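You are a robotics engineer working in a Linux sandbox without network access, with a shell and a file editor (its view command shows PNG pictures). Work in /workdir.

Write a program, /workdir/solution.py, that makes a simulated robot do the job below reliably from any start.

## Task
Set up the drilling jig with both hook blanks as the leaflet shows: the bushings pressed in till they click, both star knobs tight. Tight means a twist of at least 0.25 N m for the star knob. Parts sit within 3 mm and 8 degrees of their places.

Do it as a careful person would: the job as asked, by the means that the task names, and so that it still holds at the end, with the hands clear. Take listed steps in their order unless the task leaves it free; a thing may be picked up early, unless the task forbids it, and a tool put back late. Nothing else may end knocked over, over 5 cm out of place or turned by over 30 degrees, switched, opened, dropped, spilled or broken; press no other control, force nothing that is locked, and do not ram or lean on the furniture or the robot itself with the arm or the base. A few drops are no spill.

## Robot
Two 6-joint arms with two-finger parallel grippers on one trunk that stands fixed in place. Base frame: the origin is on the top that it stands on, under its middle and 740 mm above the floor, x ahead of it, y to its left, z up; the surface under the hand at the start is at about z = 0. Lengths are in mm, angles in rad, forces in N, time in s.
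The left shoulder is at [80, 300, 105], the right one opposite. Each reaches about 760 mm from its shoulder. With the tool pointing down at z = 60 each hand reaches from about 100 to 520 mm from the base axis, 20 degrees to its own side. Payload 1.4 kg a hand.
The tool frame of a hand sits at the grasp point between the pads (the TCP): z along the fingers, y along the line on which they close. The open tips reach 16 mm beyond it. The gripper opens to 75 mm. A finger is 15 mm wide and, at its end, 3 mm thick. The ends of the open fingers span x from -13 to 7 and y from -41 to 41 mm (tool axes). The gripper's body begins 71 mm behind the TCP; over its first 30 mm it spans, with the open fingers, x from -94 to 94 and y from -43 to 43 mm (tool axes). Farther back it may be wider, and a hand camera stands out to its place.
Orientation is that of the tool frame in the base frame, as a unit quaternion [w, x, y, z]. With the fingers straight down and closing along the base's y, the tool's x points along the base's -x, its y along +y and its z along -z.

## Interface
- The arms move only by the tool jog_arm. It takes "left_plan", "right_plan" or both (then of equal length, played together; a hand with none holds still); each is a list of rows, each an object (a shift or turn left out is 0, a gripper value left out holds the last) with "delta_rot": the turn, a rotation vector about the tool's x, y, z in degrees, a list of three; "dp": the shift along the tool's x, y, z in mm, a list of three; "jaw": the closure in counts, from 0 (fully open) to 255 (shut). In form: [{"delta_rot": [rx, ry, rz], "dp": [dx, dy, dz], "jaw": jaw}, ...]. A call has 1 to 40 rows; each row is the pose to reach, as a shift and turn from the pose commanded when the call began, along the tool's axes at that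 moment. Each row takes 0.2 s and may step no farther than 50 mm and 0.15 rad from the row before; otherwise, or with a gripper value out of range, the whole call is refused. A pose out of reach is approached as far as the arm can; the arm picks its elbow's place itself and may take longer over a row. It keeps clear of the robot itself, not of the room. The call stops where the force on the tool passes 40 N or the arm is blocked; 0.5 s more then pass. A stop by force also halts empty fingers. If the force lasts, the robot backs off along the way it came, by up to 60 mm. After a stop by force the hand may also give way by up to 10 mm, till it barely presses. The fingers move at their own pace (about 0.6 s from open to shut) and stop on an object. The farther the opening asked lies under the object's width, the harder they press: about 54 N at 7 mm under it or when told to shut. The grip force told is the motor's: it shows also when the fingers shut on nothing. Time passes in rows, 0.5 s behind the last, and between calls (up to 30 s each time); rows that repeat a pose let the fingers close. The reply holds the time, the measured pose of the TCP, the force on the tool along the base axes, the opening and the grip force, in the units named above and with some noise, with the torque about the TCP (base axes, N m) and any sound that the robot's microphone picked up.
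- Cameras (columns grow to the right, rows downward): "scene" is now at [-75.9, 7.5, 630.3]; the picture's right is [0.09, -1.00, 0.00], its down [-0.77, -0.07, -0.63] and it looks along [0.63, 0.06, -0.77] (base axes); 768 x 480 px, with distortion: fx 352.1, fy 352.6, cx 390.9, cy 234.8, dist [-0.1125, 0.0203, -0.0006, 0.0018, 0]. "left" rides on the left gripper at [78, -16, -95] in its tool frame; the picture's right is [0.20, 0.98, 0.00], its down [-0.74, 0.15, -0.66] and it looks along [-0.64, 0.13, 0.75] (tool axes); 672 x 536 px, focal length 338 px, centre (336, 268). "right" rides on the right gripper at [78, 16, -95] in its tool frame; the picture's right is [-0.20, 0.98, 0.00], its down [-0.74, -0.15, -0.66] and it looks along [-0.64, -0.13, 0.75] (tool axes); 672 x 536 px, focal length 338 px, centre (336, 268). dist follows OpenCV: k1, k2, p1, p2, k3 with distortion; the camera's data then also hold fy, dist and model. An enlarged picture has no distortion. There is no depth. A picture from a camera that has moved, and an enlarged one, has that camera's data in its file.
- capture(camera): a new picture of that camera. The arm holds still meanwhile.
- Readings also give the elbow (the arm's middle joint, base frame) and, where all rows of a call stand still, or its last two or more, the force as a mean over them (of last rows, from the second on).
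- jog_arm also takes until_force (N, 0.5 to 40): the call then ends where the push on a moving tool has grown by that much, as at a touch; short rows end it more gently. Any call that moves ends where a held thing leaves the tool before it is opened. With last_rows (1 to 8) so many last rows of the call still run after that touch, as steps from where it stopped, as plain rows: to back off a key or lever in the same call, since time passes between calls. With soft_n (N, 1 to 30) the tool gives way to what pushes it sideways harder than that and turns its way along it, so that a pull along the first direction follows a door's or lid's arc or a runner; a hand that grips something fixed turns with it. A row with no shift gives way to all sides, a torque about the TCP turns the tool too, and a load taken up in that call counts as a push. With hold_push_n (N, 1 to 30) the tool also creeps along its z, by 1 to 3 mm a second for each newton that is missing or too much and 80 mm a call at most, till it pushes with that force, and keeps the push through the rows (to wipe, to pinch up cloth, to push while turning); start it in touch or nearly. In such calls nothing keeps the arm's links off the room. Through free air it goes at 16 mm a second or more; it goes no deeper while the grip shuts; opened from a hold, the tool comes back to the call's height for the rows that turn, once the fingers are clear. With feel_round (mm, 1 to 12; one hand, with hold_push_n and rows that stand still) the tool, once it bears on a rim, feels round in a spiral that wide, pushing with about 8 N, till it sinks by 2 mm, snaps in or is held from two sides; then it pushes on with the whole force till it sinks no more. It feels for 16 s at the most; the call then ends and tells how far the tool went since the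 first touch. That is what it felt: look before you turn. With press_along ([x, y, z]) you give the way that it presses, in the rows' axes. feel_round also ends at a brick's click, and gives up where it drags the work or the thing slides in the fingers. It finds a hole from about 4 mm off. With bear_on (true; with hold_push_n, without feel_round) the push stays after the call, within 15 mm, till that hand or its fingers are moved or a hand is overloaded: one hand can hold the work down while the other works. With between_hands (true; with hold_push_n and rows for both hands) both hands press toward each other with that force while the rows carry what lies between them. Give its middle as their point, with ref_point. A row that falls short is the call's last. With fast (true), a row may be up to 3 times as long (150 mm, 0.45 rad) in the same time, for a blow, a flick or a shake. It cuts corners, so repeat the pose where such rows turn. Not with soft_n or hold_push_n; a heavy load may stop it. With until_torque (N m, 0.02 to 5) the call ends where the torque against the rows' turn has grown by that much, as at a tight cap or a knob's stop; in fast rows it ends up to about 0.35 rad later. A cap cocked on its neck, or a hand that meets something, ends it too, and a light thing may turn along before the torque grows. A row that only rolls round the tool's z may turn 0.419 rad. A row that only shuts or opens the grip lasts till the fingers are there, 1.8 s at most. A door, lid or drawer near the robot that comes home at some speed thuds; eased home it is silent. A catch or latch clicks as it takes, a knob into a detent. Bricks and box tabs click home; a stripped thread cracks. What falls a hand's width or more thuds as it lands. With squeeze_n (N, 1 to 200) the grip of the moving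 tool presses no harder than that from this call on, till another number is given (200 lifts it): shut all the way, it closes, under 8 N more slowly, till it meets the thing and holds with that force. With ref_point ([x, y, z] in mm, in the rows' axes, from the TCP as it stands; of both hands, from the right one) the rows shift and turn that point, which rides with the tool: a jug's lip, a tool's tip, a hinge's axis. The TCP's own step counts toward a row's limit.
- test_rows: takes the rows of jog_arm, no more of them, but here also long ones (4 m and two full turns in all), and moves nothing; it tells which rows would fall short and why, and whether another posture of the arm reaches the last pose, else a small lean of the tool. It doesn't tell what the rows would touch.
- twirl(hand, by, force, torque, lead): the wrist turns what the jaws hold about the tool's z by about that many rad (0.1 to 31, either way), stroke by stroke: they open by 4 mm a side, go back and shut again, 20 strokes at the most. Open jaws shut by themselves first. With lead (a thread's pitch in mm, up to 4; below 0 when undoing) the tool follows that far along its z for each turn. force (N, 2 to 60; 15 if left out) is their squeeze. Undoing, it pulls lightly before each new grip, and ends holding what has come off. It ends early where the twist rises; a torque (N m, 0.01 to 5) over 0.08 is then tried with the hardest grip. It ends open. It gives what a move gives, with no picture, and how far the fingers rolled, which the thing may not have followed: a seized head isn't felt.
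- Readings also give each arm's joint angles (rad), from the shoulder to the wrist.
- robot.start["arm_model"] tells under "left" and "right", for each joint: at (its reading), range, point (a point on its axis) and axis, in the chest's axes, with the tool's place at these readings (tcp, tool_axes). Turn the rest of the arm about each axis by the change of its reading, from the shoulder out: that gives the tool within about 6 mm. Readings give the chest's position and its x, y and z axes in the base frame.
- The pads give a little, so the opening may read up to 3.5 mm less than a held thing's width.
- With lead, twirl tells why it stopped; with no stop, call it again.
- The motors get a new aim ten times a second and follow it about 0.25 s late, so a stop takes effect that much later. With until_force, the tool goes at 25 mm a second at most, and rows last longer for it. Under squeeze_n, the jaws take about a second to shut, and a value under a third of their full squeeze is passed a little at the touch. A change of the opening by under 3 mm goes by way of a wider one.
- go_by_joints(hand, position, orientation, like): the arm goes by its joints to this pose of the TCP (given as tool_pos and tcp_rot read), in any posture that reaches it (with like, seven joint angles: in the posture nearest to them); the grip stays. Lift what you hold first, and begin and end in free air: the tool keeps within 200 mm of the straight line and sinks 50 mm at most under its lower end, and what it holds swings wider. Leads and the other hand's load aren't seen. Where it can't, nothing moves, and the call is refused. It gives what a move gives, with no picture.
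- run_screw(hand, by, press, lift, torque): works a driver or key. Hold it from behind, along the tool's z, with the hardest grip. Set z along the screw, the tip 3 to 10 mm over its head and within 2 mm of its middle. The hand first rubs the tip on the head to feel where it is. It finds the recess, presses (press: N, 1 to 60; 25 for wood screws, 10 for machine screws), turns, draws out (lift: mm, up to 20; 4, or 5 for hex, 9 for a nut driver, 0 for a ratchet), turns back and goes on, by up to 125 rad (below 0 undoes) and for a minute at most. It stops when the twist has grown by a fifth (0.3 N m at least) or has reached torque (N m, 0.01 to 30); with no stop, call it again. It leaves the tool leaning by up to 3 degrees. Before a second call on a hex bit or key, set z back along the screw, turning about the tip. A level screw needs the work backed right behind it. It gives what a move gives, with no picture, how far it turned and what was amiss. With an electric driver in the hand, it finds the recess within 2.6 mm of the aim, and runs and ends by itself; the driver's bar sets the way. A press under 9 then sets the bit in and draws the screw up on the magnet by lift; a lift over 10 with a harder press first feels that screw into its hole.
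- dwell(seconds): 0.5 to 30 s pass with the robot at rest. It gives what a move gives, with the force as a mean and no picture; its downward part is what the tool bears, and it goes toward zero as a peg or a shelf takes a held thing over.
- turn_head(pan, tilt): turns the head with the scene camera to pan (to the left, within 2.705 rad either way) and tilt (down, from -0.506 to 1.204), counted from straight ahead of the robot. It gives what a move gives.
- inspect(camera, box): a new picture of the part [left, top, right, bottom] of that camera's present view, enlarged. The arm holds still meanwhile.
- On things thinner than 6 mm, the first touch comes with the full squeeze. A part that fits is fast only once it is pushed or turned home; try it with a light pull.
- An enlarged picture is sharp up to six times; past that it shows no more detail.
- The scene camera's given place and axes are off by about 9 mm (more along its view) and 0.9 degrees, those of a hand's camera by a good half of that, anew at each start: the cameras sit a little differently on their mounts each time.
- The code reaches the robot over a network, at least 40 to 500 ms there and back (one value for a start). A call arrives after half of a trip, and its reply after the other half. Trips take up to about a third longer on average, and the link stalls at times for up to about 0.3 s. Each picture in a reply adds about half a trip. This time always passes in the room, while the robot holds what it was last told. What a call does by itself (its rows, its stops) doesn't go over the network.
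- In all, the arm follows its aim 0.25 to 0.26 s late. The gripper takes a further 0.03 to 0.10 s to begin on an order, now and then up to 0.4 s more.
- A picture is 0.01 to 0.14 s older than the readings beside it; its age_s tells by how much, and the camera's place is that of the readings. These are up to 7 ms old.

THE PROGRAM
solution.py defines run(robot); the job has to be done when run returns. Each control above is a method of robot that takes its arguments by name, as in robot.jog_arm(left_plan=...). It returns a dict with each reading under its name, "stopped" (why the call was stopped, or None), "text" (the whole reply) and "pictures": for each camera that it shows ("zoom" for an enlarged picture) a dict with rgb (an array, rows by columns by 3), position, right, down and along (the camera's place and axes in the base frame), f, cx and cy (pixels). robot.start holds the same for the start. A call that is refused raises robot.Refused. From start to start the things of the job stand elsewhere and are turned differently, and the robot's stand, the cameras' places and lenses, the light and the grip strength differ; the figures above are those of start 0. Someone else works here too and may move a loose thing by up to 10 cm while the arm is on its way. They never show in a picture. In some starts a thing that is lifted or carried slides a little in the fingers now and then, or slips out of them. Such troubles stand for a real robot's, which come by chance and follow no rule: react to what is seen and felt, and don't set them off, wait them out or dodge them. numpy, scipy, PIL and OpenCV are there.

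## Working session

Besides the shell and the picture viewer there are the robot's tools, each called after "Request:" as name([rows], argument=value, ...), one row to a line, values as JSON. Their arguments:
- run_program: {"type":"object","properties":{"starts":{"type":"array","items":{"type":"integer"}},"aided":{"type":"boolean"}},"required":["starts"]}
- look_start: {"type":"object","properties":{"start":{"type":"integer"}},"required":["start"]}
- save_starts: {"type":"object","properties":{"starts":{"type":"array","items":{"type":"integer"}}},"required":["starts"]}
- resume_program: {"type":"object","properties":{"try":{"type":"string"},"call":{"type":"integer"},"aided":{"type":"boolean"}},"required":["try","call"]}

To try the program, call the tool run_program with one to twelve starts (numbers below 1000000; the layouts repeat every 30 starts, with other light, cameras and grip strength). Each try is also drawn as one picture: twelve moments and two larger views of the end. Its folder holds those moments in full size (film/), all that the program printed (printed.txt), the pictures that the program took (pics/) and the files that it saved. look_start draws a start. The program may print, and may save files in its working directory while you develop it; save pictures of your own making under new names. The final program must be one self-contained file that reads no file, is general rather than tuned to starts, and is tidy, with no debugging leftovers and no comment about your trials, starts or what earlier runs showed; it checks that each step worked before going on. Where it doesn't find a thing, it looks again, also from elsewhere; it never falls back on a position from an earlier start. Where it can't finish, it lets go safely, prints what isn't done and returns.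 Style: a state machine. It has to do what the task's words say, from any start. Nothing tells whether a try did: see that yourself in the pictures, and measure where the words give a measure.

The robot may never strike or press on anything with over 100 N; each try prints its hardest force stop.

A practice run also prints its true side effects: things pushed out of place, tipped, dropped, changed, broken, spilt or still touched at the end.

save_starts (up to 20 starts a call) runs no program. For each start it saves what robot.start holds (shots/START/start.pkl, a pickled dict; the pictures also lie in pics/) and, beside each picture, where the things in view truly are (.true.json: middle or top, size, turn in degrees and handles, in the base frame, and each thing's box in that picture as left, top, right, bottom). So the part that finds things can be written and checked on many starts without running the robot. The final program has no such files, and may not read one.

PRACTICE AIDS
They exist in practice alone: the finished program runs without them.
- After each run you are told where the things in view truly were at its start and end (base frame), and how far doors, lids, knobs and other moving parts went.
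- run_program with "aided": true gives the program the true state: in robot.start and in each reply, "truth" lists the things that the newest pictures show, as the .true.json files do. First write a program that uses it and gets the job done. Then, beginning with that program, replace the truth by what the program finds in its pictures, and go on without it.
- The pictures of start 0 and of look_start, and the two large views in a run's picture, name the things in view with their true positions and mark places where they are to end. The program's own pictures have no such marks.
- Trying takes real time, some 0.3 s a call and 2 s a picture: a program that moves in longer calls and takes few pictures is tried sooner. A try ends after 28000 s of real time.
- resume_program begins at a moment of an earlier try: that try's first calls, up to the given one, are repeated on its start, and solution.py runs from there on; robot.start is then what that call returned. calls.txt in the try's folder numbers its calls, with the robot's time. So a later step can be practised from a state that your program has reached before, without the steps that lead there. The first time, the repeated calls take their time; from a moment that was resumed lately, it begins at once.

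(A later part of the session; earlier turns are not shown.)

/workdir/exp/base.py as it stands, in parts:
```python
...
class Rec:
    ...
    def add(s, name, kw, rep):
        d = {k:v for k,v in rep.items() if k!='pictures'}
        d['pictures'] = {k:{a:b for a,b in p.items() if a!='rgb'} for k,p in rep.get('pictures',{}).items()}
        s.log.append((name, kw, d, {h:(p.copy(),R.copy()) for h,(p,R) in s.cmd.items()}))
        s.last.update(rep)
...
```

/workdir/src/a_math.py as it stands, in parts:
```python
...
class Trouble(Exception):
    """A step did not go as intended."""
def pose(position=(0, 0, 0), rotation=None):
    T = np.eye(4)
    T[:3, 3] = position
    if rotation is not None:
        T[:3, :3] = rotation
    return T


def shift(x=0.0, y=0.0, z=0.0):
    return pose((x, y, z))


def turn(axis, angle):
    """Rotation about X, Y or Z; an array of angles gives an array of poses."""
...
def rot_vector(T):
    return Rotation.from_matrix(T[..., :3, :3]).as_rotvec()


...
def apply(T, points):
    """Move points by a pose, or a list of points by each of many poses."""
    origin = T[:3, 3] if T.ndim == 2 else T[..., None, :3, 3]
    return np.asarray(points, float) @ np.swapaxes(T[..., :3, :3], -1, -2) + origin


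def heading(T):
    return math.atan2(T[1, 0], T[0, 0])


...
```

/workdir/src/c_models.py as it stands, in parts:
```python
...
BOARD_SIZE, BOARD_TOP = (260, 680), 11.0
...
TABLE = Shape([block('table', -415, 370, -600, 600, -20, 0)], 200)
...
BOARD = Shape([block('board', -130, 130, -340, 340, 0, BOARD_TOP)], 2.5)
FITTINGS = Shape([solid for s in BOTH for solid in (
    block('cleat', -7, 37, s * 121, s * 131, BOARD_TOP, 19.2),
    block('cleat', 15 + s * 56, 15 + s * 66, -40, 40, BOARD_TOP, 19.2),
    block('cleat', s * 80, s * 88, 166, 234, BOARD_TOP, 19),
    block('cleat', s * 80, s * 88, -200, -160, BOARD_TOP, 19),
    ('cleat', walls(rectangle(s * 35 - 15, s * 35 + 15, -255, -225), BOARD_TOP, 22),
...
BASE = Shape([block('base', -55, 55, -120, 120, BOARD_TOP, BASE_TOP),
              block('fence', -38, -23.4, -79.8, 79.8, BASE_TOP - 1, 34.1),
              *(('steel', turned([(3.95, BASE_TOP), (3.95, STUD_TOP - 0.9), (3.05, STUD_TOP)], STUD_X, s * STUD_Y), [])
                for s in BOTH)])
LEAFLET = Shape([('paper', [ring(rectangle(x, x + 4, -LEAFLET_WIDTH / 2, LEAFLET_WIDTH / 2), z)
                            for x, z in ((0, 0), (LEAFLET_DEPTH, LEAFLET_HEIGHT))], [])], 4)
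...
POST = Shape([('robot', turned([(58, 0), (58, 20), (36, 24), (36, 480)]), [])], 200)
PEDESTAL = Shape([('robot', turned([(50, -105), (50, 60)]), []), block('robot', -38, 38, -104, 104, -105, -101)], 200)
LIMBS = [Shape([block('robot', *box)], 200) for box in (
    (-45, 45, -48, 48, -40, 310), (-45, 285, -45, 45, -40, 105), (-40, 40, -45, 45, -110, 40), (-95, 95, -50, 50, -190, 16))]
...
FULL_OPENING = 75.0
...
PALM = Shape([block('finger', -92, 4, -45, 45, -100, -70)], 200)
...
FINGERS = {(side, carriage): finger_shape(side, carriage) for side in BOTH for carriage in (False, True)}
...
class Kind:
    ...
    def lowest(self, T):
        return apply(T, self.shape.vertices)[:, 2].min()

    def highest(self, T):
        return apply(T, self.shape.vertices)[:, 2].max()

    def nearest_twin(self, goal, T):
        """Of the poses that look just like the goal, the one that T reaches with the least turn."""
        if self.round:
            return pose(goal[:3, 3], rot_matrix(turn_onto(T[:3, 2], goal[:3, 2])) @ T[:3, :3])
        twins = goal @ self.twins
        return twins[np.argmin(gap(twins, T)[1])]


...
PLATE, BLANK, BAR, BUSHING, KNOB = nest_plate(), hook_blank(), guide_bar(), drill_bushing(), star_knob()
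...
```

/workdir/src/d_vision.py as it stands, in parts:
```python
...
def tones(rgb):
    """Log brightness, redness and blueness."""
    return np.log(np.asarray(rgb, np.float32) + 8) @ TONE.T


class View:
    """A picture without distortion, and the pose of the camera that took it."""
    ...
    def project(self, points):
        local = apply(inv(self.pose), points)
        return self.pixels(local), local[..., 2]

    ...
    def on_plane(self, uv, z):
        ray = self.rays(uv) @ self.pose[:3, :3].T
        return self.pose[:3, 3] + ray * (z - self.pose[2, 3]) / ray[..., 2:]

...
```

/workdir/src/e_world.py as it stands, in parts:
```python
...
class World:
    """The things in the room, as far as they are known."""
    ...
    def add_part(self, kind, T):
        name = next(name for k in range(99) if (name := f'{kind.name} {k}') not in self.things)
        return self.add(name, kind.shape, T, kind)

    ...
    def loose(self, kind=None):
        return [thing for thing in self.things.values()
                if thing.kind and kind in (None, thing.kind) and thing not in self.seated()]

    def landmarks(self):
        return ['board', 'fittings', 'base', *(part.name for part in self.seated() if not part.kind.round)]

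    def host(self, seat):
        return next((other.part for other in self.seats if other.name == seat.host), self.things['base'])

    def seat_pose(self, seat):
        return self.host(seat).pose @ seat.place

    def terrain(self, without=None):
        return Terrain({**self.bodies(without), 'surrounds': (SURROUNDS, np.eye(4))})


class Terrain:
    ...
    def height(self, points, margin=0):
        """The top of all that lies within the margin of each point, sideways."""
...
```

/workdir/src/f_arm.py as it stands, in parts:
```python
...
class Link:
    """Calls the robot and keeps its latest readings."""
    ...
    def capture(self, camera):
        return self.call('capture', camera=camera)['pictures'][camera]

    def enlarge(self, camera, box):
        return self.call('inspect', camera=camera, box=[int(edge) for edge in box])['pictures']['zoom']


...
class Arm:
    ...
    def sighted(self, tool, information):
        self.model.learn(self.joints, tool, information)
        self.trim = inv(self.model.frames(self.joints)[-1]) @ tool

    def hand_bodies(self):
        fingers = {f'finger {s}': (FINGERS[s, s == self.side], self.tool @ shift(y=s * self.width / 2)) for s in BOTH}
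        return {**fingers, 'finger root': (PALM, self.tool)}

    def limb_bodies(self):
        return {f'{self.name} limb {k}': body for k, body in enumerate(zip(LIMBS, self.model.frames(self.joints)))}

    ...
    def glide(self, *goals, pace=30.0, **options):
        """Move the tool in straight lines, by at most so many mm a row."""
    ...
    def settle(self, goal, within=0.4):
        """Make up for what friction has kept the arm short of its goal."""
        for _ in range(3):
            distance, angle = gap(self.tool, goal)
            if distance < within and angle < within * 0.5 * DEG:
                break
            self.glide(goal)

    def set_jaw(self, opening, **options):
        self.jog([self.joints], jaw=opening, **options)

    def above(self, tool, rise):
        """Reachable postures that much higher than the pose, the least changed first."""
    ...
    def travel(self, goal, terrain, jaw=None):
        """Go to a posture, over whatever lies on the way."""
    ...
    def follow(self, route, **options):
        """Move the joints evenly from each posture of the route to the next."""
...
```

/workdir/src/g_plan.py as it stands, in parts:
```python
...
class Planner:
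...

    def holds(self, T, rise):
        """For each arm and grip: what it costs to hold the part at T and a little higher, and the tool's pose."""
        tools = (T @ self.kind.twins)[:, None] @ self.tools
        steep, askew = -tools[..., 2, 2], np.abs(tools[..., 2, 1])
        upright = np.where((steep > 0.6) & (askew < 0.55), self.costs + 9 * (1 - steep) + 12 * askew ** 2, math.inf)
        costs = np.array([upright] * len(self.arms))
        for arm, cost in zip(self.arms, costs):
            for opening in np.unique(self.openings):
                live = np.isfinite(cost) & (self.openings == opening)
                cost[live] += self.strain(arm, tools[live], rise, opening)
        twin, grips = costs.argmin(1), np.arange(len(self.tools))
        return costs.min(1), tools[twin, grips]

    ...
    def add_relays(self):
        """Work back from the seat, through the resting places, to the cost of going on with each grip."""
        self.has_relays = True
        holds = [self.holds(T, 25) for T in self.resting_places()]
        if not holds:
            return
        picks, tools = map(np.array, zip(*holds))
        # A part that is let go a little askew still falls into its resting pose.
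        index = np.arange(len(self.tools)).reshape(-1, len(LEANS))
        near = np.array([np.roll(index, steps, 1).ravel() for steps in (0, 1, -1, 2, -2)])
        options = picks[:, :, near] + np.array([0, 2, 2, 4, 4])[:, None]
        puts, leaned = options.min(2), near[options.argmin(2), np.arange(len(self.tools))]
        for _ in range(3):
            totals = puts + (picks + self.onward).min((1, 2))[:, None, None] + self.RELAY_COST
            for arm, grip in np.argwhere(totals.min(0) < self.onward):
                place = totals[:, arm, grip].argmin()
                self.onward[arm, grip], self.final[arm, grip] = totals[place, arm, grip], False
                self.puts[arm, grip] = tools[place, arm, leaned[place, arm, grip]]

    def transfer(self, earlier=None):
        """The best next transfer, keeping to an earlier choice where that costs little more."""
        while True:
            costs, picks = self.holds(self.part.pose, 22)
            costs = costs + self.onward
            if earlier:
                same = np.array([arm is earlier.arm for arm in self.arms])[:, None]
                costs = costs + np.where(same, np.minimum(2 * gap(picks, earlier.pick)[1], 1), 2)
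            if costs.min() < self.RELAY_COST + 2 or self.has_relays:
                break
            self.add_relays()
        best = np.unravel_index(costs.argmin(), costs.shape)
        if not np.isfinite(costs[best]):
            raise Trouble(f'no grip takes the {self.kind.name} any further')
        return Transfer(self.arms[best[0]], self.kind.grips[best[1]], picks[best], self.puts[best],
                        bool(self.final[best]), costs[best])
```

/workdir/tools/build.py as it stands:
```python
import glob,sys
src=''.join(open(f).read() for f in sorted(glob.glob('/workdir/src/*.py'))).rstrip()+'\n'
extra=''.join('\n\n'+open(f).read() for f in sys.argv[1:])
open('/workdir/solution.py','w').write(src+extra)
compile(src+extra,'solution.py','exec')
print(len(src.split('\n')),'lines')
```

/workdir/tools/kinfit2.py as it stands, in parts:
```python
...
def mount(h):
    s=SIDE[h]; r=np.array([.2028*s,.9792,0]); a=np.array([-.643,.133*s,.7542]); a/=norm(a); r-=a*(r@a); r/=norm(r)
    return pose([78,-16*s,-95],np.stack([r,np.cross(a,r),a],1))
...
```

```bash
cd /workdir && python - <<'E'
s=open('/workdir/src/g_plan.py').read()
s=s.replace("""    def holds(self, T, rise):
        \"\"\"For each arm and grip: what it costs to hold the part at T and a little higher, and the tool's pose.\"\"\"
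""","""    def holds(self, T, rise=None):
        \"\"\"For each arm and grip: what it costs to hold the part at T and a little higher, and the tool's pose.\"\"\"
        rise = rise or self.kind.clearance(T)
""")
s=s.replace("self.holds(T, 25)","self.holds(T)").replace("self.holds(self.part.pose, 22)","self.holds(self.part.pose)")
open('/workdir/src/g_plan.py','w').write(s)
s=open('/workdir/src/c_models.py').read()
s=s.replace("""    def nearest_twin(""","""    def clearance(self, T):
        \"\"\"How far the fingers have to rise from a grip to be clear of the part.\"\"\"
        return self.highest(T) - T[2, 3] + 12

    def nearest_twin(""")
open('/workdir/src/c_models.py','w').write(s)
E
cat > src/i_sight.py <<'E'
# ---------------------------------------------------------------------------
# Looking
# ---------------------------------------------------------------------------

class Sight:
    """Takes pictures and keeps the world and the arms' models true to them."""

    def __init__(self, link, world, arms):
        self.link, self.world, self.arms = link, world, arms
        self.scene_pose = None

    def locate_board(self):
        """Fix the scene camera and the robot in the frame of the board. The arms must be parked."""
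        self.link.call('turn_head', pan=0.0, tilt=0.86)
        picture = self.link.enlarge('scene', (0, 0, *self.link.readings['pictures']['scene']['rgb'].shape[1::-1]))
        axes = Rotation.from_matrix(np.stack([picture['right'], picture['down'], picture['along']], 1))
        given = pose(picture['position'], axes.as_matrix())
        view = View(picture, given)
        view.pose = inv(find_board(view)) @ given
        fit = align([view], self.world.bodies(), self.world.landmarks(), (0, 0, 0), (10, 10, 10, 1, 1, 1.5), riders=['table'])
        if fit.support < 0.5:
            raise Trouble('the build board is not in view')
        self.scene_pose = view.pose = inv(fit.move) @ view.pose
        facing = turn(Z, heading(self.scene_pose @ inv(given)))
        robot = pose((self.scene_pose[:3, 3] - apply(facing, given[:3, 3])) * (1, 1, 0)) @ facing
        self.world.add('post', POST, robot)
        for arm in self.arms:
            arm.model.site = robot @ arm.stand
            self.world.add(f'{arm.name} pedestal', PEDESTAL, arm.model.site)
        return view

    def locate_fingers(self, arm):
        """Find out how the camera sits on its hand."""
        view = View(self.link.capture(arm.name), arm.tool @ arm.mount)
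        bodies = arm.hand_bodies()
        fit = align([view], bodies, ['finger 1', 'finger -1'], view.pose[:3, 3], (5, 5, 5, 0.3, 0.3, 0.3), riders=bodies)
        if fit.support < 0.5:
            raise Trouble(f'the {arm.name} camera does not show its fingers')
        arm.mount = inv(fit.move @ arm.tool) @ view.pose

    def bodies(self, arm):
        if arm.held:
            arm.held.pose = arm.tool @ arm.hold
        return {**self.world.bodies(), **arm.hand_bodies()}

    def look(self, arm):
        """A picture from the hand, with the hand located by the board and the jig in it."""
        view = View(self.link.capture(arm.name), arm.tool @ arm.mount)
        doubt = np.minimum(arm.model.doubt(arm.joints), (12, 12, 10, 3.5, 3.5, 3.5))
        fit = align([view], self.bodies(arm), self.world.landmarks(), arm.tool[:3, 3], doubt,
                    riders=self.world.bodies(without=arm.held))
        if fit.support > 0.6 and fit.count > 80:
            arm.sighted(inv(fit.move) @ arm.tool, fit.information)
            view.pose = arm.tool @ arm.mount
        return view

    def closer(self, camera, view, point, radius):
        """An enlarged picture of what lies within the radius of a point."""
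        middle, depth = view.project(point)
        size = np.array([view.width, view.height])
        half = size / 2 * np.clip(2 * radius * view.f / depth / view.height, 1 / 6, 1)
        middle = np.clip(middle, half, size - half)
        return View(self.link.enlarge(camera, (*(middle - half), *(middle + half))), view.pose)

    def refit(self, arm, views, thing, sigma, axes=np.eye(3)):
        """Move a thing to where the pictures show it; tells the share of its outline that they confirm."""
        fit = align(views, self.bodies(arm), [thing.name], thing.pose[:3, 3], sigma, axes)
        if fit.support > 0.5:
            thing.pose = fit.move @ thing.pose
            if thing is arm.held:
                arm.hold = inv(arm.tool) @ thing.pose
        return fit.support


E
cat > src/h_find.py <<'E'
# ---------------------------------------------------------------------------
# Finding things whose place is not yet known
# ---------------------------------------------------------------------------

def find_board(view):
    """The rough pose of the board, from its green top."""
    redness = cv2.blur(tones(view.rgb)[..., 1], (3, 3))
    green = cv2.morphologyEx((redness < np.median(redness) - 0.11).astype(np.uint8), cv2.MORPH_OPEN, np.ones((3, 3)))
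    outlines = cv2.findContours(green, cv2.RETR_EXTERNAL, cv2.CHAIN_APPROX_SIMPLE)[0]
    if not outlines:
        raise Trouble('the build board is not in view')
    points = view.on_plane(max(outlines, key=cv2.contourArea)[:, 0], BOARD_TOP)
    middle, _, angle = cv2.minAreaRect(points[:, :2].astype(np.float32))
    return shift(*middle) @ turn(Z, ((angle + 45) % 90 - 45) * DEG)


E
cat > src/j_job.py <<'E'
# ---------------------------------------------------------------------------
# The job
# ---------------------------------------------------------------------------

State = enum.Enum('State', 'ORIENT SURVEY CHOOSE APPROACH GRASP CARRY SET_DOWN INSERT CHECK RECOVER FINISH END')


def withdrawn(tool, rise):
    """The tool raised between its own pads, so that they slide past what they flank."""
    way = UP - tool[:3, 1] * tool[2, 1]
    return pose(way * rise / way[2]) @ tool


class Job:
    def __init__(self, robot):
        self.link, self.world = Link(robot), World()
        self.arms = [Arm(self.link, 'left', 1), Arm(self.link, 'right', -1)]
        self.sight = Sight(self.link, self.world, self.arms)
        self.seat = self.part = self.planner = self.transfer = None

    def run(self, state=State.ORIENT):
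        while state is not State.END:
            try:
                state = getattr(self, state.name.lower())()
            except Trouble as trouble:
                print(f'{state.name}: {trouble}')
                state = State.RECOVER

    @property
    def arm(self):
        return self.transfer.arm

    def park(self, arm):
        if np.abs(arm.joints - PARKED).max() > 0.1:
            arm.travel(PARKED, self.world.terrain(), jaw=FULL_OPENING)

    # States

    def orient(self):
        """Find the board and the leaflet, and learn the errors of each arm."""
        for arm in self.arms:
            arm.follow([PARKED], jaw=FULL_OPENING)
        self.sight.locate_board()
        self.find_leaflet()
        for arm in self.arms:
            outward = (self.world.things['base'].pose[:3, 3] - arm.model.site[:3, 3]) * (1, 1, 0)
            place = arm.model.site[:3, 3] * (1, 1, 0) + 240 * outward / norm(outward) + 150 * UP
            for spin in (40, -40):
                tool = pose(place) @ turn(Z, math.atan2(outward[1], outward[0]) + spin * arm.side * DEG) @ turn(Y, 180 * DEG)
                arm.travel(arm.above(tool, 0)[0], self.world.terrain())
                if not arm.model.sightings:
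                    self.sight.locate_fingers(arm)
                self.sight.look(arm)
            if not arm.model.sightings:
                raise Trouble(f'the {arm.name} camera does not show the board')
            self.park(arm)
        return State.SURVEY

    def survey(self):
        for arm in self.arms:
            self.park(arm)
        self.find_parts()
        return State.CHOOSE

    def choose(self):
        """Take the next seat of the leaflet, and the loose part that lies best for it."""
        self.seat = next((seat for seat in self.world.seats if not seat.done), None)
        if not self.seat:
            return State.FINISH
        self.part = max(self.world.loose(self.seat.kind), key=lambda part: part.pose[1, 3])
        self.planner = Planner(self.world, self.arms, self.part, self.seat)
        self.transfer = self.planner.transfer()
        return State.APPROACH

    def approach(self):
        """Hover over the part and locate it closely; the best grip may then be another."""
        arm, part, earlier = self.arm, self.part, self.transfer
        for other in self.arms:
            if other is not arm:
                self.park(other)
        arm.travel(arm.above(earlier.pick, part.kind.clearance(part.pose) + 35)[0], self.world.terrain(), earlier.grip.opening)
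        self.locate(arm, part)
        self.transfer = self.planner.transfer(earlier)
        distance, angle = gap(self.transfer.pick, earlier.pick)
        same = self.arm is arm and self.transfer.grip.pinch is earlier.grip.pinch and distance < 20 and angle < 25 * DEG
        return State.GRASP if same else State.APPROACH

    def grasp(self):
        arm, part, grip = self.arm, self.part, self.transfer.grip
        rise, on_part = part.kind.clearance(part.pose), inv(part.pose) @ self.transfer.pick
        arm.glide(withdrawn(self.transfer.pick, rise))
        self.locate(arm, part, again=True)
        pick = part.pose @ on_part
        arm.settle(withdrawn(pick, rise), 1.2)
        arm.glide(pick, pace=8, until_force=14)
        arm.settle(pick, 0.6)
        arm.set_jaw(0)
        if not -5.5 < arm.width - grip.pinch.width < 3:
            raise Trouble(f'the fingers shut to {arm.width:.1f} mm on the {part.kind.name}')
        arm.held, arm.hold = part, inv(arm.tool) @ part.pose
        arm.glide(withdrawn(arm.tool, rise), pace=12)
        self.check_hold(self.sight.look(arm), (1.5, 1.5, 1, 2, 2.5, 2))
        return State.CARRY

    def check_hold(self, view, sigma):
        arm, part = self.arm, self.part
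        views = [view] if part.kind.radius > 60 else [self.sight.closer(arm.name, view, part.pose[:3, 3], part.kind.radius + 10)]
        if self.sight.refit(arm, views, part, sigma, arm.tool[:3, :3]) < 0.5:
            raise Trouble(f'the {part.kind.name} is not in the fingers')

    def over_seat(self, height):
        """The tool's pose that holds the part so high over its seat."""
        goal = self.part.kind.nearest_twin(self.world.seat_pose(self.seat), self.transfer.put @ self.arm.hold)
        return shift(z=height) @ goal @ inv(self.arm.hold)

    def carry(self):
        arm, final = self.arm, self.transfer.final
        goal = self.over_seat(self.seat.entry + 6) if final else shift(z=15) @ self.transfer.put
        arm.travel(arm.above(goal, 10)[0], self.world.terrain(without=self.part))
        arm.glide(goal, pace=10)
        return State.INSERT if final else State.SET_DOWN

    def set_down(self):
        arm, part = self.arm, self.part
        self.check_hold(self.sight.look(arm), (1, 0.5, 1, 1, 2, 1))
        drop = part.kind.lowest(part.pose) - self.planner.terrain.height(part.pose[:3, 3])
        arm.glide(shift(z=0.3 - drop) @ arm.tool, pace=5, may_touch=True, until_force=8)
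        self.let_go()
        self.locate(arm, part)
        return State.CHOOSE

    def let_go(self):
        arm, part = self.arm, self.part
        arm.held = None
        arm.set_jaw(self.transfer.grip.opening)
        arm.glide(withdrawn(arm.tool, part.kind.clearance(part.pose)), pace=10)
        arm.follow([arm.above(arm.tool, 25)[0]])

    def aim(self):
        """Steer the part to just over the mouth of its seat."""
        arm, seat, part = self.arm, self.seat, self.part
        for _ in range(6):
            view = self.sight.look(arm)
            self.sight.refit(arm, [view], self.world.host(seat), (0.5, 0.5, 0.3, 0.1, 0.1, 0.2))
            self.check_hold(view, (1, 0.4, 0.7, 1, 1.5, 0.7))
            goal = self.over_seat(seat.entry + 3)
            miss = apply(goal @ arm.hold, part.kind.bulk) - apply(part.pose, part.kind.bulk)
            print('   aim', np.abs(miss).max(0).round(2), miss.mean(0).round(2))
            if norm(miss[:, :2], axis=1).max() < 0.5 and np.abs(miss[:, 2]).max() < 1.5:
                return
            arm.settle(goal, 0.3)

    def insert(self):
        arm, seat, part = self.arm, self.seat, self.part
        self.aim()
        if part.kind.round:
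            return self.experiment()
        stopped = arm.glide(self.over_seat(seat.entry - 6), pace=3, may_touch=True, until_force=10)
        self.check_hold(self.sight.look(arm), (1, 0.4, 1.5, 2, 2, 0.7))
        miss = apply(part.pose, part.kind.bulk) - apply(self.over_seat(0) @ arm.hold, part.kind.bulk)
        print('   in', stopped, miss.max(0).round(2), miss.min(0).round(2))
        if miss[:, 2].max() > seat.entry - 2.5:
            arm.glide(self.over_seat(seat.entry + 4), pace=5)
            return State.INSERT
        arm.glide(self.over_seat(seat.let_go), pace=5, may_touch=True, until_force=10)
        self.let_go()
        return State.CHECK

    def check(self):
        arm, seat, part = self.arm, self.seat, self.part
        part.pose = goal = part.kind.nearest_twin(self.world.seat_pose(seat), part.pose)
        support = self.sight.refit(arm, [self.sight.look(arm)], part, (1.5, 1.5, 3, 1.5, 1.5, 1))
        miss = apply(part.pose, part.kind.bulk) - apply(goal, part.kind.bulk)
        print('   check', support, miss.max(0).round(2), miss.min(0).round(2))
        part.pose = pose((*part.pose[:2, 3], goal[2, 3])) @ turn(Z, heading(part.pose))
        seat.part, seat.done = part, True
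        return State.CHOOSE

    def recover(self):
        return State.END

    def finish(self):
        for arm in self.arms:
            self.park(arm)
        return State.END


def run(robot):
    Job(robot).run()
E
mkdir -p dev && cat > dev/log.py <<'E'
# ---- development only: logging
import pickle, time, traceback
np.set_printoptions(precision=2, suppress=True, linewidth=200)
LOG = {'calls': [], 'fits': [], 'states': []}
SHAPES = {id(v): k for k, v in dict(TABLE=TABLE, BOARD=BOARD, FITTINGS=FITTINGS, BASE=BASE, LEAFLET=LEAFLET, POST=POST, PEDESTAL=PEDESTAL, PALM=PALM).items()}
SHAPES.update({id(v): f'FINGERS[{k}]' for k, v in FINGERS.items()}); SHAPES.update({id(v): f'LIMBS[{k}]' for k, v in enumerate(LIMBS)})
for _n in ('PLATE', 'BLANK', 'BAR', 'BUSHING', 'KNOB'):
    SHAPES[id(eval(_n))] = _n; SHAPES[id(eval(_n).shape)] = _n + '.shape'
    SHAPES.update({id(g): f'{_n}.grips[{k}]' for k, g in enumerate(eval(_n).grips)})
NOW = {'job': None, 'truth': None}
VERBOSE = True
_call = Link.call
def call(self, control, **kw):
    reply = _call(self, control, **kw)
    n = len(LOG['calls']) + 1
    for name, p in reply.get('pictures', {}).items(): p['file'] = f'{n + 1:03d}_{name}.png'
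    if reply.get('truth'): NOW['truth'] = reply['truth']
    LOG['calls'].append((control, kw, {k: v for k, v in reply.items() if k not in ('pictures', 'truth')}))
    if control not in ('capture', 'inspect', 'turn_head') and VERBOSE:
        h = kw.get('hand') or ('left' if 'left_plan' in kw else 'right'); arm = NOW['job'].arms[h == 'right']
        rows = kw.get(h + '_plan', [])
        extra = [l for l in reply['text'].split('\n') if not l.startswith(('time:', 'left_', 'right_', 'chest', 'head', 'left joints', 'right joints', 'truth'))]
        print(f"    #{n} t{reply['time']:.1f} {control[:5]} {h[0]} n{len(rows)}", {k: v for k, v in kw.items() if 'plan' not in k} or '', 'tool', arm.tool[:3, 3], 'F', reply[h + '_wrist_force'], 'Tz', reply[h + '_torque'][2], 'w', arm.width, reply[h + '_grasp_force'], reply['stopped'] or '', ' | '.join(extra)[:400])
    return reply
Link.call = call
_view = View.__init__
def view_init(self, picture, T):
    _view(self, picture, T); self.meta = {k: v for k, v in picture.items() if k != 'rgb'}
View.__init__ = view_init
def packed(bodies): return {n: (SHAPES.get(id(s)), T.copy()) for n, (s, T) in bodies.items()}
_align = align
def align(views, bodies, names, pivot, sigma, axes=np.eye(3), riders=(), **kw):
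    t = time.process_time(); fit = _align(views, bodies, names, pivot, sigma, axes, riders, **kw)
    LOG['fits'].append(dict(views=[(v.meta, v.pose.copy()) for v in views], bodies=packed(bodies), names=list(names), pivot=np.array(pivot, float), sigma=np.array(sigma, float), axes=axes.copy(), riders=list(riders), move=fit.move, support=fit.support, count=fit.count))
    if VERBOSE: print(f"      fit{len(LOG['fits']) - 1} {views[0].meta.get('file')} {names[0]} sup {fit.support:.2f} n{fit.count}", (apply(fit.move, pivot) - pivot) @ axes, rot_vector(fit.move) @ axes / DEG, f'{time.process_time() - t:.1f}s')
    return fit
class Packer(pickle.Pickler):
    def persistent_id(self, o):
        if isinstance(o, Link): return 'LINK'
        if isinstance(o, Planner): return 'None'
        if isinstance(o, State): return 'State.' + o.name
        return SHAPES.get(id(o)) if isinstance(o, (Shape, Kind, Grip)) else None
    def reducer_override(self, o):
        if type(o).__name__ in ('Job', 'World', 'Arm', 'Sight', 'Kinematics', 'Thing', 'Seat', 'Transfer', 'View'): return (str, ('',)) if type(o).__name__ == 'View' else NotImplemented
        return NotImplemented
def freeze(o, seen):
    if isinstance(o, Link): return ('@', 'LINK')
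    if isinstance(o, (Planner, Terrain, View)): return None
    if isinstance(o, State): return ('@', 'State.' + o.name)
    if isinstance(o, (Shape, Kind, Grip)): return ('@', SHAPES[id(o)])
    if isinstance(o, (list, tuple)): return type(o)(freeze(x, seen) for x in o)
    if isinstance(o, dict): return {k: freeze(v, seen) for k, v in o.items()}
    if hasattr(o, '__dict__'):
        if id(o) in seen: return ('@ref', seen[id(o)])
        seen[id(o)] = len(seen)
        return ('@obj', type(o).__name__, seen[id(o)], freeze(o.__dict__, seen))
    return o
def thaw(o, seen, link):
    if isinstance(o, tuple) and o and isinstance(o[0], str) and o[0].startswith('@'):
        if o[0] == '@': return link if o[1] == 'LINK' else eval(o[1])
        if o[0] == '@ref': return seen[o[1]]
        x = seen[o[2]] = object.__new__(eval(o[1])); x.__dict__.update(thaw(o[3], seen, link)); return x
    if isinstance(o, (list, tuple)): return type(o)(thaw(x, seen, link) for x in o)
    if isinstance(o, dict): return {k: thaw(v, seen, link) for k, v in o.items()}
    return o
def logged(state):
    inner = getattr(Job, state.name.lower())
    def method(self):
        n = len(LOG['calls']); tr = self.transfer
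        LOG['states'].append((n, state.name, freeze(self, {}), {k: v for k, v in self.link.readings.items() if k not in ('pictures', 'truth', 'arm_model')}))
        print(f"== [{len(LOG['states']) - 1}] call {n} t{self.link.readings['time']:.0f} {state.name}", self.seat.name if self.seat else '', f'{tr.arm.name} lean {math.degrees(math.atan2(-tr.pick[2, 0], -tr.pick[2, 2])):.0f} cost {tr.cost:.1f} final {tr.final}' if tr and state.name in ('APPROACH', 'GRASP') else '')
        return inner(self)
    setattr(Job, state.name.lower(), method)
for _s in State:
    if _s is not State.END: logged(_s)
RESUME = None
def run(robot):
    NOW['truth'] = robot.start.get('truth')
    job, state = Job(robot), State.ORIENT
    if RESUME:
        import base64, zlib
        n, name, frozen, readings = pickle.loads(zlib.decompress(base64.b64decode(RESUME)))
        link = job.link; link.readings = {**readings, **robot.start}
        fresh = job; job = thaw(frozen, {}, link); state = State[name]
        for a, b in [(job, fresh), (job.sight, fresh.sight), (job.world, fresh.world), *zip(job.arms, fresh.arms), *zip(job.world.seats, fresh.world.seats)]:
            for k, v in b.__dict__.items(): a.__dict__.setdefault(k, v)
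        if job.part and job.seat and job.part.name in job.world.things: job.planner = Planner(job.world, job.arms, job.part, job.seat)
    NOW['job'] = job
    try:
        job.run(state)
    except Exception:
        traceback.print_exc(); print(traceback.format_exc())
    finally:
        for arm in job.arms: print(arm.name, 'errors', arm.model.errors[:3], arm.model.errors[3:] / DEG, 'mount', arm.mount[:3, 3])
        LOG['world'] = packed(job.world.bodies())
        pickle.dump(LOG, open('log.pkl', 'wb'))
E
cat > dev/aided.py <<'E'
KINDS = {'red nest plate': PLATE, 'guide bar': BAR, 'hook blank': BLANK, 'drill bushing': BUSHING, 'star knob': KNOB}
def true_things(self):
    self.link.capture('scene'); T = NOW['truth']
    return np.array([o for o in T if 'board' in o['name']][0]['centre']) * [1, 1, 0], T
def find_leaflet(self):
    b, T = true_things(self)
    for o in T:
        if 'leaflet' in o['name']: self.world.add('leaflet', LEAFLET, pose((o['centre'] - b) * [1, 1, 0]) @ turn(Z, (o['yaw'] + 90) * DEG) @ shift(-95))
def find_parts(self):
    b, T = true_things(self)
    view = View(self.link.enlarge('scene', (0, 0, 768, 480)), self.sight.scene_pose)
    for y in (310, 0, -310): 
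        v = self.sight.closer('scene', view, np.array([0, y, 10.]), 190); LOG.setdefault('survey', []).append((v.meta, v.pose, packed({**self.world.bodies(), **self.arms[0].limb_bodies(), **self.arms[1].limb_bodies()})))
    LOG['truth'] = T
    for o in T:
        if o['name'] in KINDS: self.world.add_part(KINDS[o['name']], pose(o['centre'] - b) @ turn(Z, o['yaw'] * DEG))
def locate(self, arm, part, again=False):
    view = self.sight.look(arm); flat = abs(part.kind.lowest(part.pose) - self.planner.terrain.height(part.pose[:3, 3])) < 1.2
    if part.kind.radius < 60: view = self.sight.closer(arm.name, view, part.pose[:3, 3], part.kind.radius + 15)
    t = (2 if again else 10) if not flat else .1
    if self.sight.refit(arm, [view], part, (2, 2, .2 if flat else 1.5, t, t, 2)) < .5: raise Trouble('not found')
Job.find_leaflet, Job.find_parts, Job.locate = find_leaflet, find_parts, locate
Job.experiment = lambda self: State.END
E
python tools/build.py dev/log.py dev/aided.py
```

```text
1434 lines
```

Request:
run_program(starts=[8], aided=true)

```text
start 8: the program ran to its end; ended at 6 s after 3 calls; force stops 0; side effects: none; picture: runs/006_start8/film.png
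truly, at the start (base frame, mm): red nest plate middle [358.0, 248.0, 23.0], turned 0.0 degrees; guide bar middle [358.0, -132.0, 24.0], turned 0.0 degrees; hook blank middle [234.0, 337.0, 21.0], turned -18.0 degrees; hook blank middle [342.0, 359.0, 21.0], turned -129.0 degrees; drill bushing middle [259.0, -257.0, 20.0], turned 53.0 degrees; star knob middle [325.0, -287.0, 24.0], turned -103.0 degrees; drill bushing middle [200.0, -232.0, 9.0], turned 67.0 degrees; star knob middle [212.0, -45.0, 13.0], turned 136.0 degrees; jig base middle [373.0, 48.0, 41.0], turned -90.0 degrees; jig build board middle [358.0, 48.0, 11.0], turned -90.0 degrees; drilling jig leaflet middle [624.0, 65.0, 133.0], turned -91.0 degrees
truly, at the end (base frame, mm): red nest plate middle [358.0, 248.0, 23.0], turned 0.0 degrees; guide bar middle [358.0, -132.0, 24.0], turned 0.0 degrees; hook blank middle [234.0, 337.0, 21.0], turned -18.0 degrees; hook blank middle [342.0, 359.0, 21.0], turned -129.0 degrees; drill bushing middle [259.0, -257.0, 20.0], turned 53.0 degrees; star knob middle [325.0, -287.0, 24.0], turned -103.0 degrees; drill bushing middle [200.0, -232.0, 9.0], turned 67.0 degrees; star knob middle [212.0, -45.0, 13.0], turned 136.0 degrees; drilling jig leaflet middle [624.0, 65.0, 133.0], turned -91.0 degrees; jig base middle [373.0, 48.0, 41.0], turned -90.0 degrees; jig build board middle [358.0, 48.0, 11.0], turned -90.0 degrees
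== [0] call 0 t0 ORIENT  
    #1 t2.4 jog_a l n9  tool [432.  299.5 276.8] F [1.6, 0.1, 1.2] Tz 0.02 w 75.0 0.0  
    #2 t4.8 jog_a r n9  tool [ 433.2 -299.2  277. ] F [2.3, -0.6, 2.0] Tz 0.05 w 75.0 0.0  
Traceback (most recent call last):
  File "solution.py", line 1525, in run
    job.run(state)
    ~~~~~~~^^^^^^^
  File "solution.py", line 1268, in run
    state = getattr(self, state.name.lower())()
  File "solution.py", line 1507, in method
    return inner(self)
  File "solution.py", line 1287, in orient
    self.sight.locate_board()
    ~~~~~~~~~~~~~~~~~~~~~~~^^
  File "solution.py", line 1185, in locate_board
    picture = self.link.enlarge('scene', (0, 0, *self.link.readings['pictures']['scene']['rgb'].shape[1::-1]))
                                                 ~~~~~~~~~~~~~~~~~~~~~~~~~~~~~~^^^^^^^^^
KeyError: 'scene'
Traceback (most recent call last):
  File "solution.py", line 1525, in run
    job.run(state)
    ~~~~~~~^^^^^^^
  File "solution.py", line 1268, in run
    state = getattr(self, state.name.lower())()
  File "solution.py", line 1507, in method
    return inner(self)
  File "solution.py", line 1287, in orient
    self.sight.locate_board()
    ~~~~~~~~~~~~~~~~~~~~~~~^^
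  File "solution.py", line 1185, in locate_board
    picture = self.link.enlarge('scene', (0, 0, *self.link.readings['pictures']['scene']['rgb'].shape[1::-1]))
                                                 ~~~~~~~~~~~~~~~~~~~~~~~~~~~~~~^^^^^^^^^
KeyError: 'scene'

left errors [0. 0. 0.] [0. 0. 0. 0. 0. 0. 0. 0.] mount [ 78. -16. -95.]
right errors [0. 0. 0.] [0. 0. 0. 0. 0. 0. 0. 0.] mount [ 78.  16. -95.]
```

```bash
cd /workdir && python - <<'E'
s=open('/workdir/src/i_sight.py').read()
s=s.replace("(0, 0, *self.link.readings['pictures']['scene']['rgb'].shape[1::-1])","(0, 0, *SCENE_SIZE)")
s=s.replace("class Sight:","SCENE_SIZE = (768, 480)\n\n\nclass Sight:")
open('/workdir/src/i_sight.py','w').write(s)
E
python tools/build.py dev/log.py dev/aided.py
```

```text
1437 lines
```

Request:
run_program(starts=[8], aided=true)

```text
start 8: the program ran to its end; ended at 354 s after 483 calls; force stops 0; side effects: dj blank0 is still touched; picture: runs/007_start8/film.png
truly, at the start (base frame, mm): red nest plate middle [358.0, 248.0, 23.0], turned 0.0 degrees; guide bar middle [358.0, -132.0, 24.0], turned 0.0 degrees; hook blank middle [234.0, 337.0, 21.0], turned -18.0 degrees; hook blank middle [342.0, 359.0, 21.0], turned -129.0 degrees; drill bushing middle [259.0, -257.0, 20.0], turned 53.0 degrees; star knob middle [325.0, -287.0, 24.0], turned -103.0 degrees; drill bushing middle [200.0, -232.0, 9.0], turned 67.0 degrees; star knob middle [212.0, -45.0, 13.0], turned 136.0 degrees; jig base middle [373.0, 48.0, 41.0], turned -90.0 degrees; jig build board middle [358.0, 48.0, 11.0], turned -90.0 degrees; drilling jig leaflet middle [624.0, 65.0, 133.0], turned -91.0 degrees
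truly, at the end (base frame, mm): red nest plate middle [376.0, 47.0, 33.0], turned -90.0 degrees; guide bar middle [358.0, -132.0, 24.0], turned 0.0 degrees; hook blank middle [376.0, 5.0, 47.0], turned -90.0 degrees; hook blank middle [377.0, 90.0, 39.0], turned -91.0 degrees; drill bushing middle [259.0, -257.0, 20.0], turned 53.0 degrees; star knob middle [325.0, -287.0, 24.0], turned -103.0 degrees; drill bushing middle [200.0, -232.0, 9.0], turned 67.0 degrees; star knob middle [212.0, -45.0, 13.0], turned 136.0 degrees; jig base middle [373.0, 48.0, 41.0], turned -90.0 degrees; jig build board middle [358.0, 48.0, 11.0], turned -90.0 degrees; drilling jig leaflet middle [624.0, 65.0, 133.0], turned -91.0 degrees
 was asked; the commanded pose now lies on the row's line, as far along as the tool got
      fit272 469_left.png board sup 0.83 n763 [ 0.34  0.73 -0.21] [0.09 0.08 0.11] 0.1s
      fit273 470_zoom.png hook blank 0 sup 0.82 n108 [ 0.01 -0.   -0.05] [-0.04  0.02 -0.06] 0.1s
   in True [-0.37  0.2   6.8 ] [-0.78  0.03  6.32]
    #470 t346.4 jog_a l n2  tool [  9.49 -39.77  68.23] F [-3.8, 4.1, -2.0] Tz 0.0 w 23.0 59.3  
== [29] call 470 t346 INSERT right blank 
      fit274 472_left.png board sup 0.83 n752 [-0.23 -0.05 -0.04] [0.   0.06 0.05] 0.1s
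      fit275 472_left.png nest plate 0 sup 0.84 n166 [-0.01 -0.03  0.  ] [ 0.04 -0.02  0.02] 0.1s
      fit276 473_zoom.png hook blank 0 sup 0.79 n118 [-0.02 -0.01  0.11] [ 0.17 -0.06  0.06] 0.1s
   aim [0.78 1.24 1.22] [-0.77  1.19 -1.04]
    #473 t348.0 jog_a l n1  tool [  9.42 -39.2   67.63] F [-3.9, 3.1, -0.9] Tz -0.01 w 23.0 59.1  
    #474 t349.0 jog_a l n1  tool [  8.13 -37.99  64.76] F [4.7, -4.9, 1.6] Tz -0.05 w 23.0 58.9  
    #475 t349.9 jog_a l n1  tool [  8.91 -38.83  68.04] F [3.7, -4.1, -0.4] Tz 0.01 w 23.0 59.0  
      fit277 477_left.png board sup 0.83 n769 [ 0.22 -0.66  0.86] [-0.1  -0.33 -0.16] 0.1s
      fit278 477_left.png nest plate 0 sup 0.85 n175 [-0.04  0.16  0.1 ] [ 0.  0. -0.] 0.1s
      fit279 478_zoom.png hook blank 0 sup 0.62 n109 [-0.02 -0.03 -0.01] [-0.09 -0.01  0.12] 0.1s
   aim [0.36 0.29 0.24] [ 0.28 -0.23  0.17]
    #478 t351.8 jog_a l n3 {'until_force': 10} tool [  8.6  -37.84  61.17] F [-2.7, 2.3, 1.1] Tz -0.05 w 23.0 58.7  
      fit280 480_left.png board sup 0.83 n760 [-0.1   0.55 -1.2 ] [0.12 0.21 0.12] 0.1s
      fit281 481_zoom.png hook blank 0 sup 0.78 n80 [-0.19  0.1   0.24] [ 0.32 -0.19 -0.16] 0.1s
   in False [0.08 0.02 5.93] [-0.32 -0.2   5.58]
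    #481 t353.4 jog_a l n2  tool [  8.89 -38.4   64.14] F [-0.8, -0.2, -1.5] Tz -0.01 w 23.0 59.6  
== [30] call 481 t353 INSERT right blank 
      fit282 483_left.png board sup 0.84 n759 [0.04 0.14 0.59] [-0.08 -0.05  0.02] 0.1s
      fit283 483_left.png nest plate 0 sup 0.85 n168 [0.02 0.   0.01] [-0.01 -0.    0.  ] 0.1s
      fit284 484_zoom.png hook blank 0 sup 0.49 n110 [ 0.13 -0.03 -0.14] [-0.08  0.14  0.  ] 0.1s
INSERT: the hook blank is not in the fingers
== [31] call 483 t353 RECOVER right blank 
left errors [-13.19  -0.71   3.02] [-0.08 -0.3   0.87  0.12  0.07 -4.01  2.78 -2.28] mount [ 73.62 -14.39 -88.62]
right errors [-2.57  5.63 -1.3 ] [-0.09 -0.43 -0.08 -0.16 -0.04 -1.06 -0.58 -3.11] mount [ 75.69  14.65 -92.56]
```

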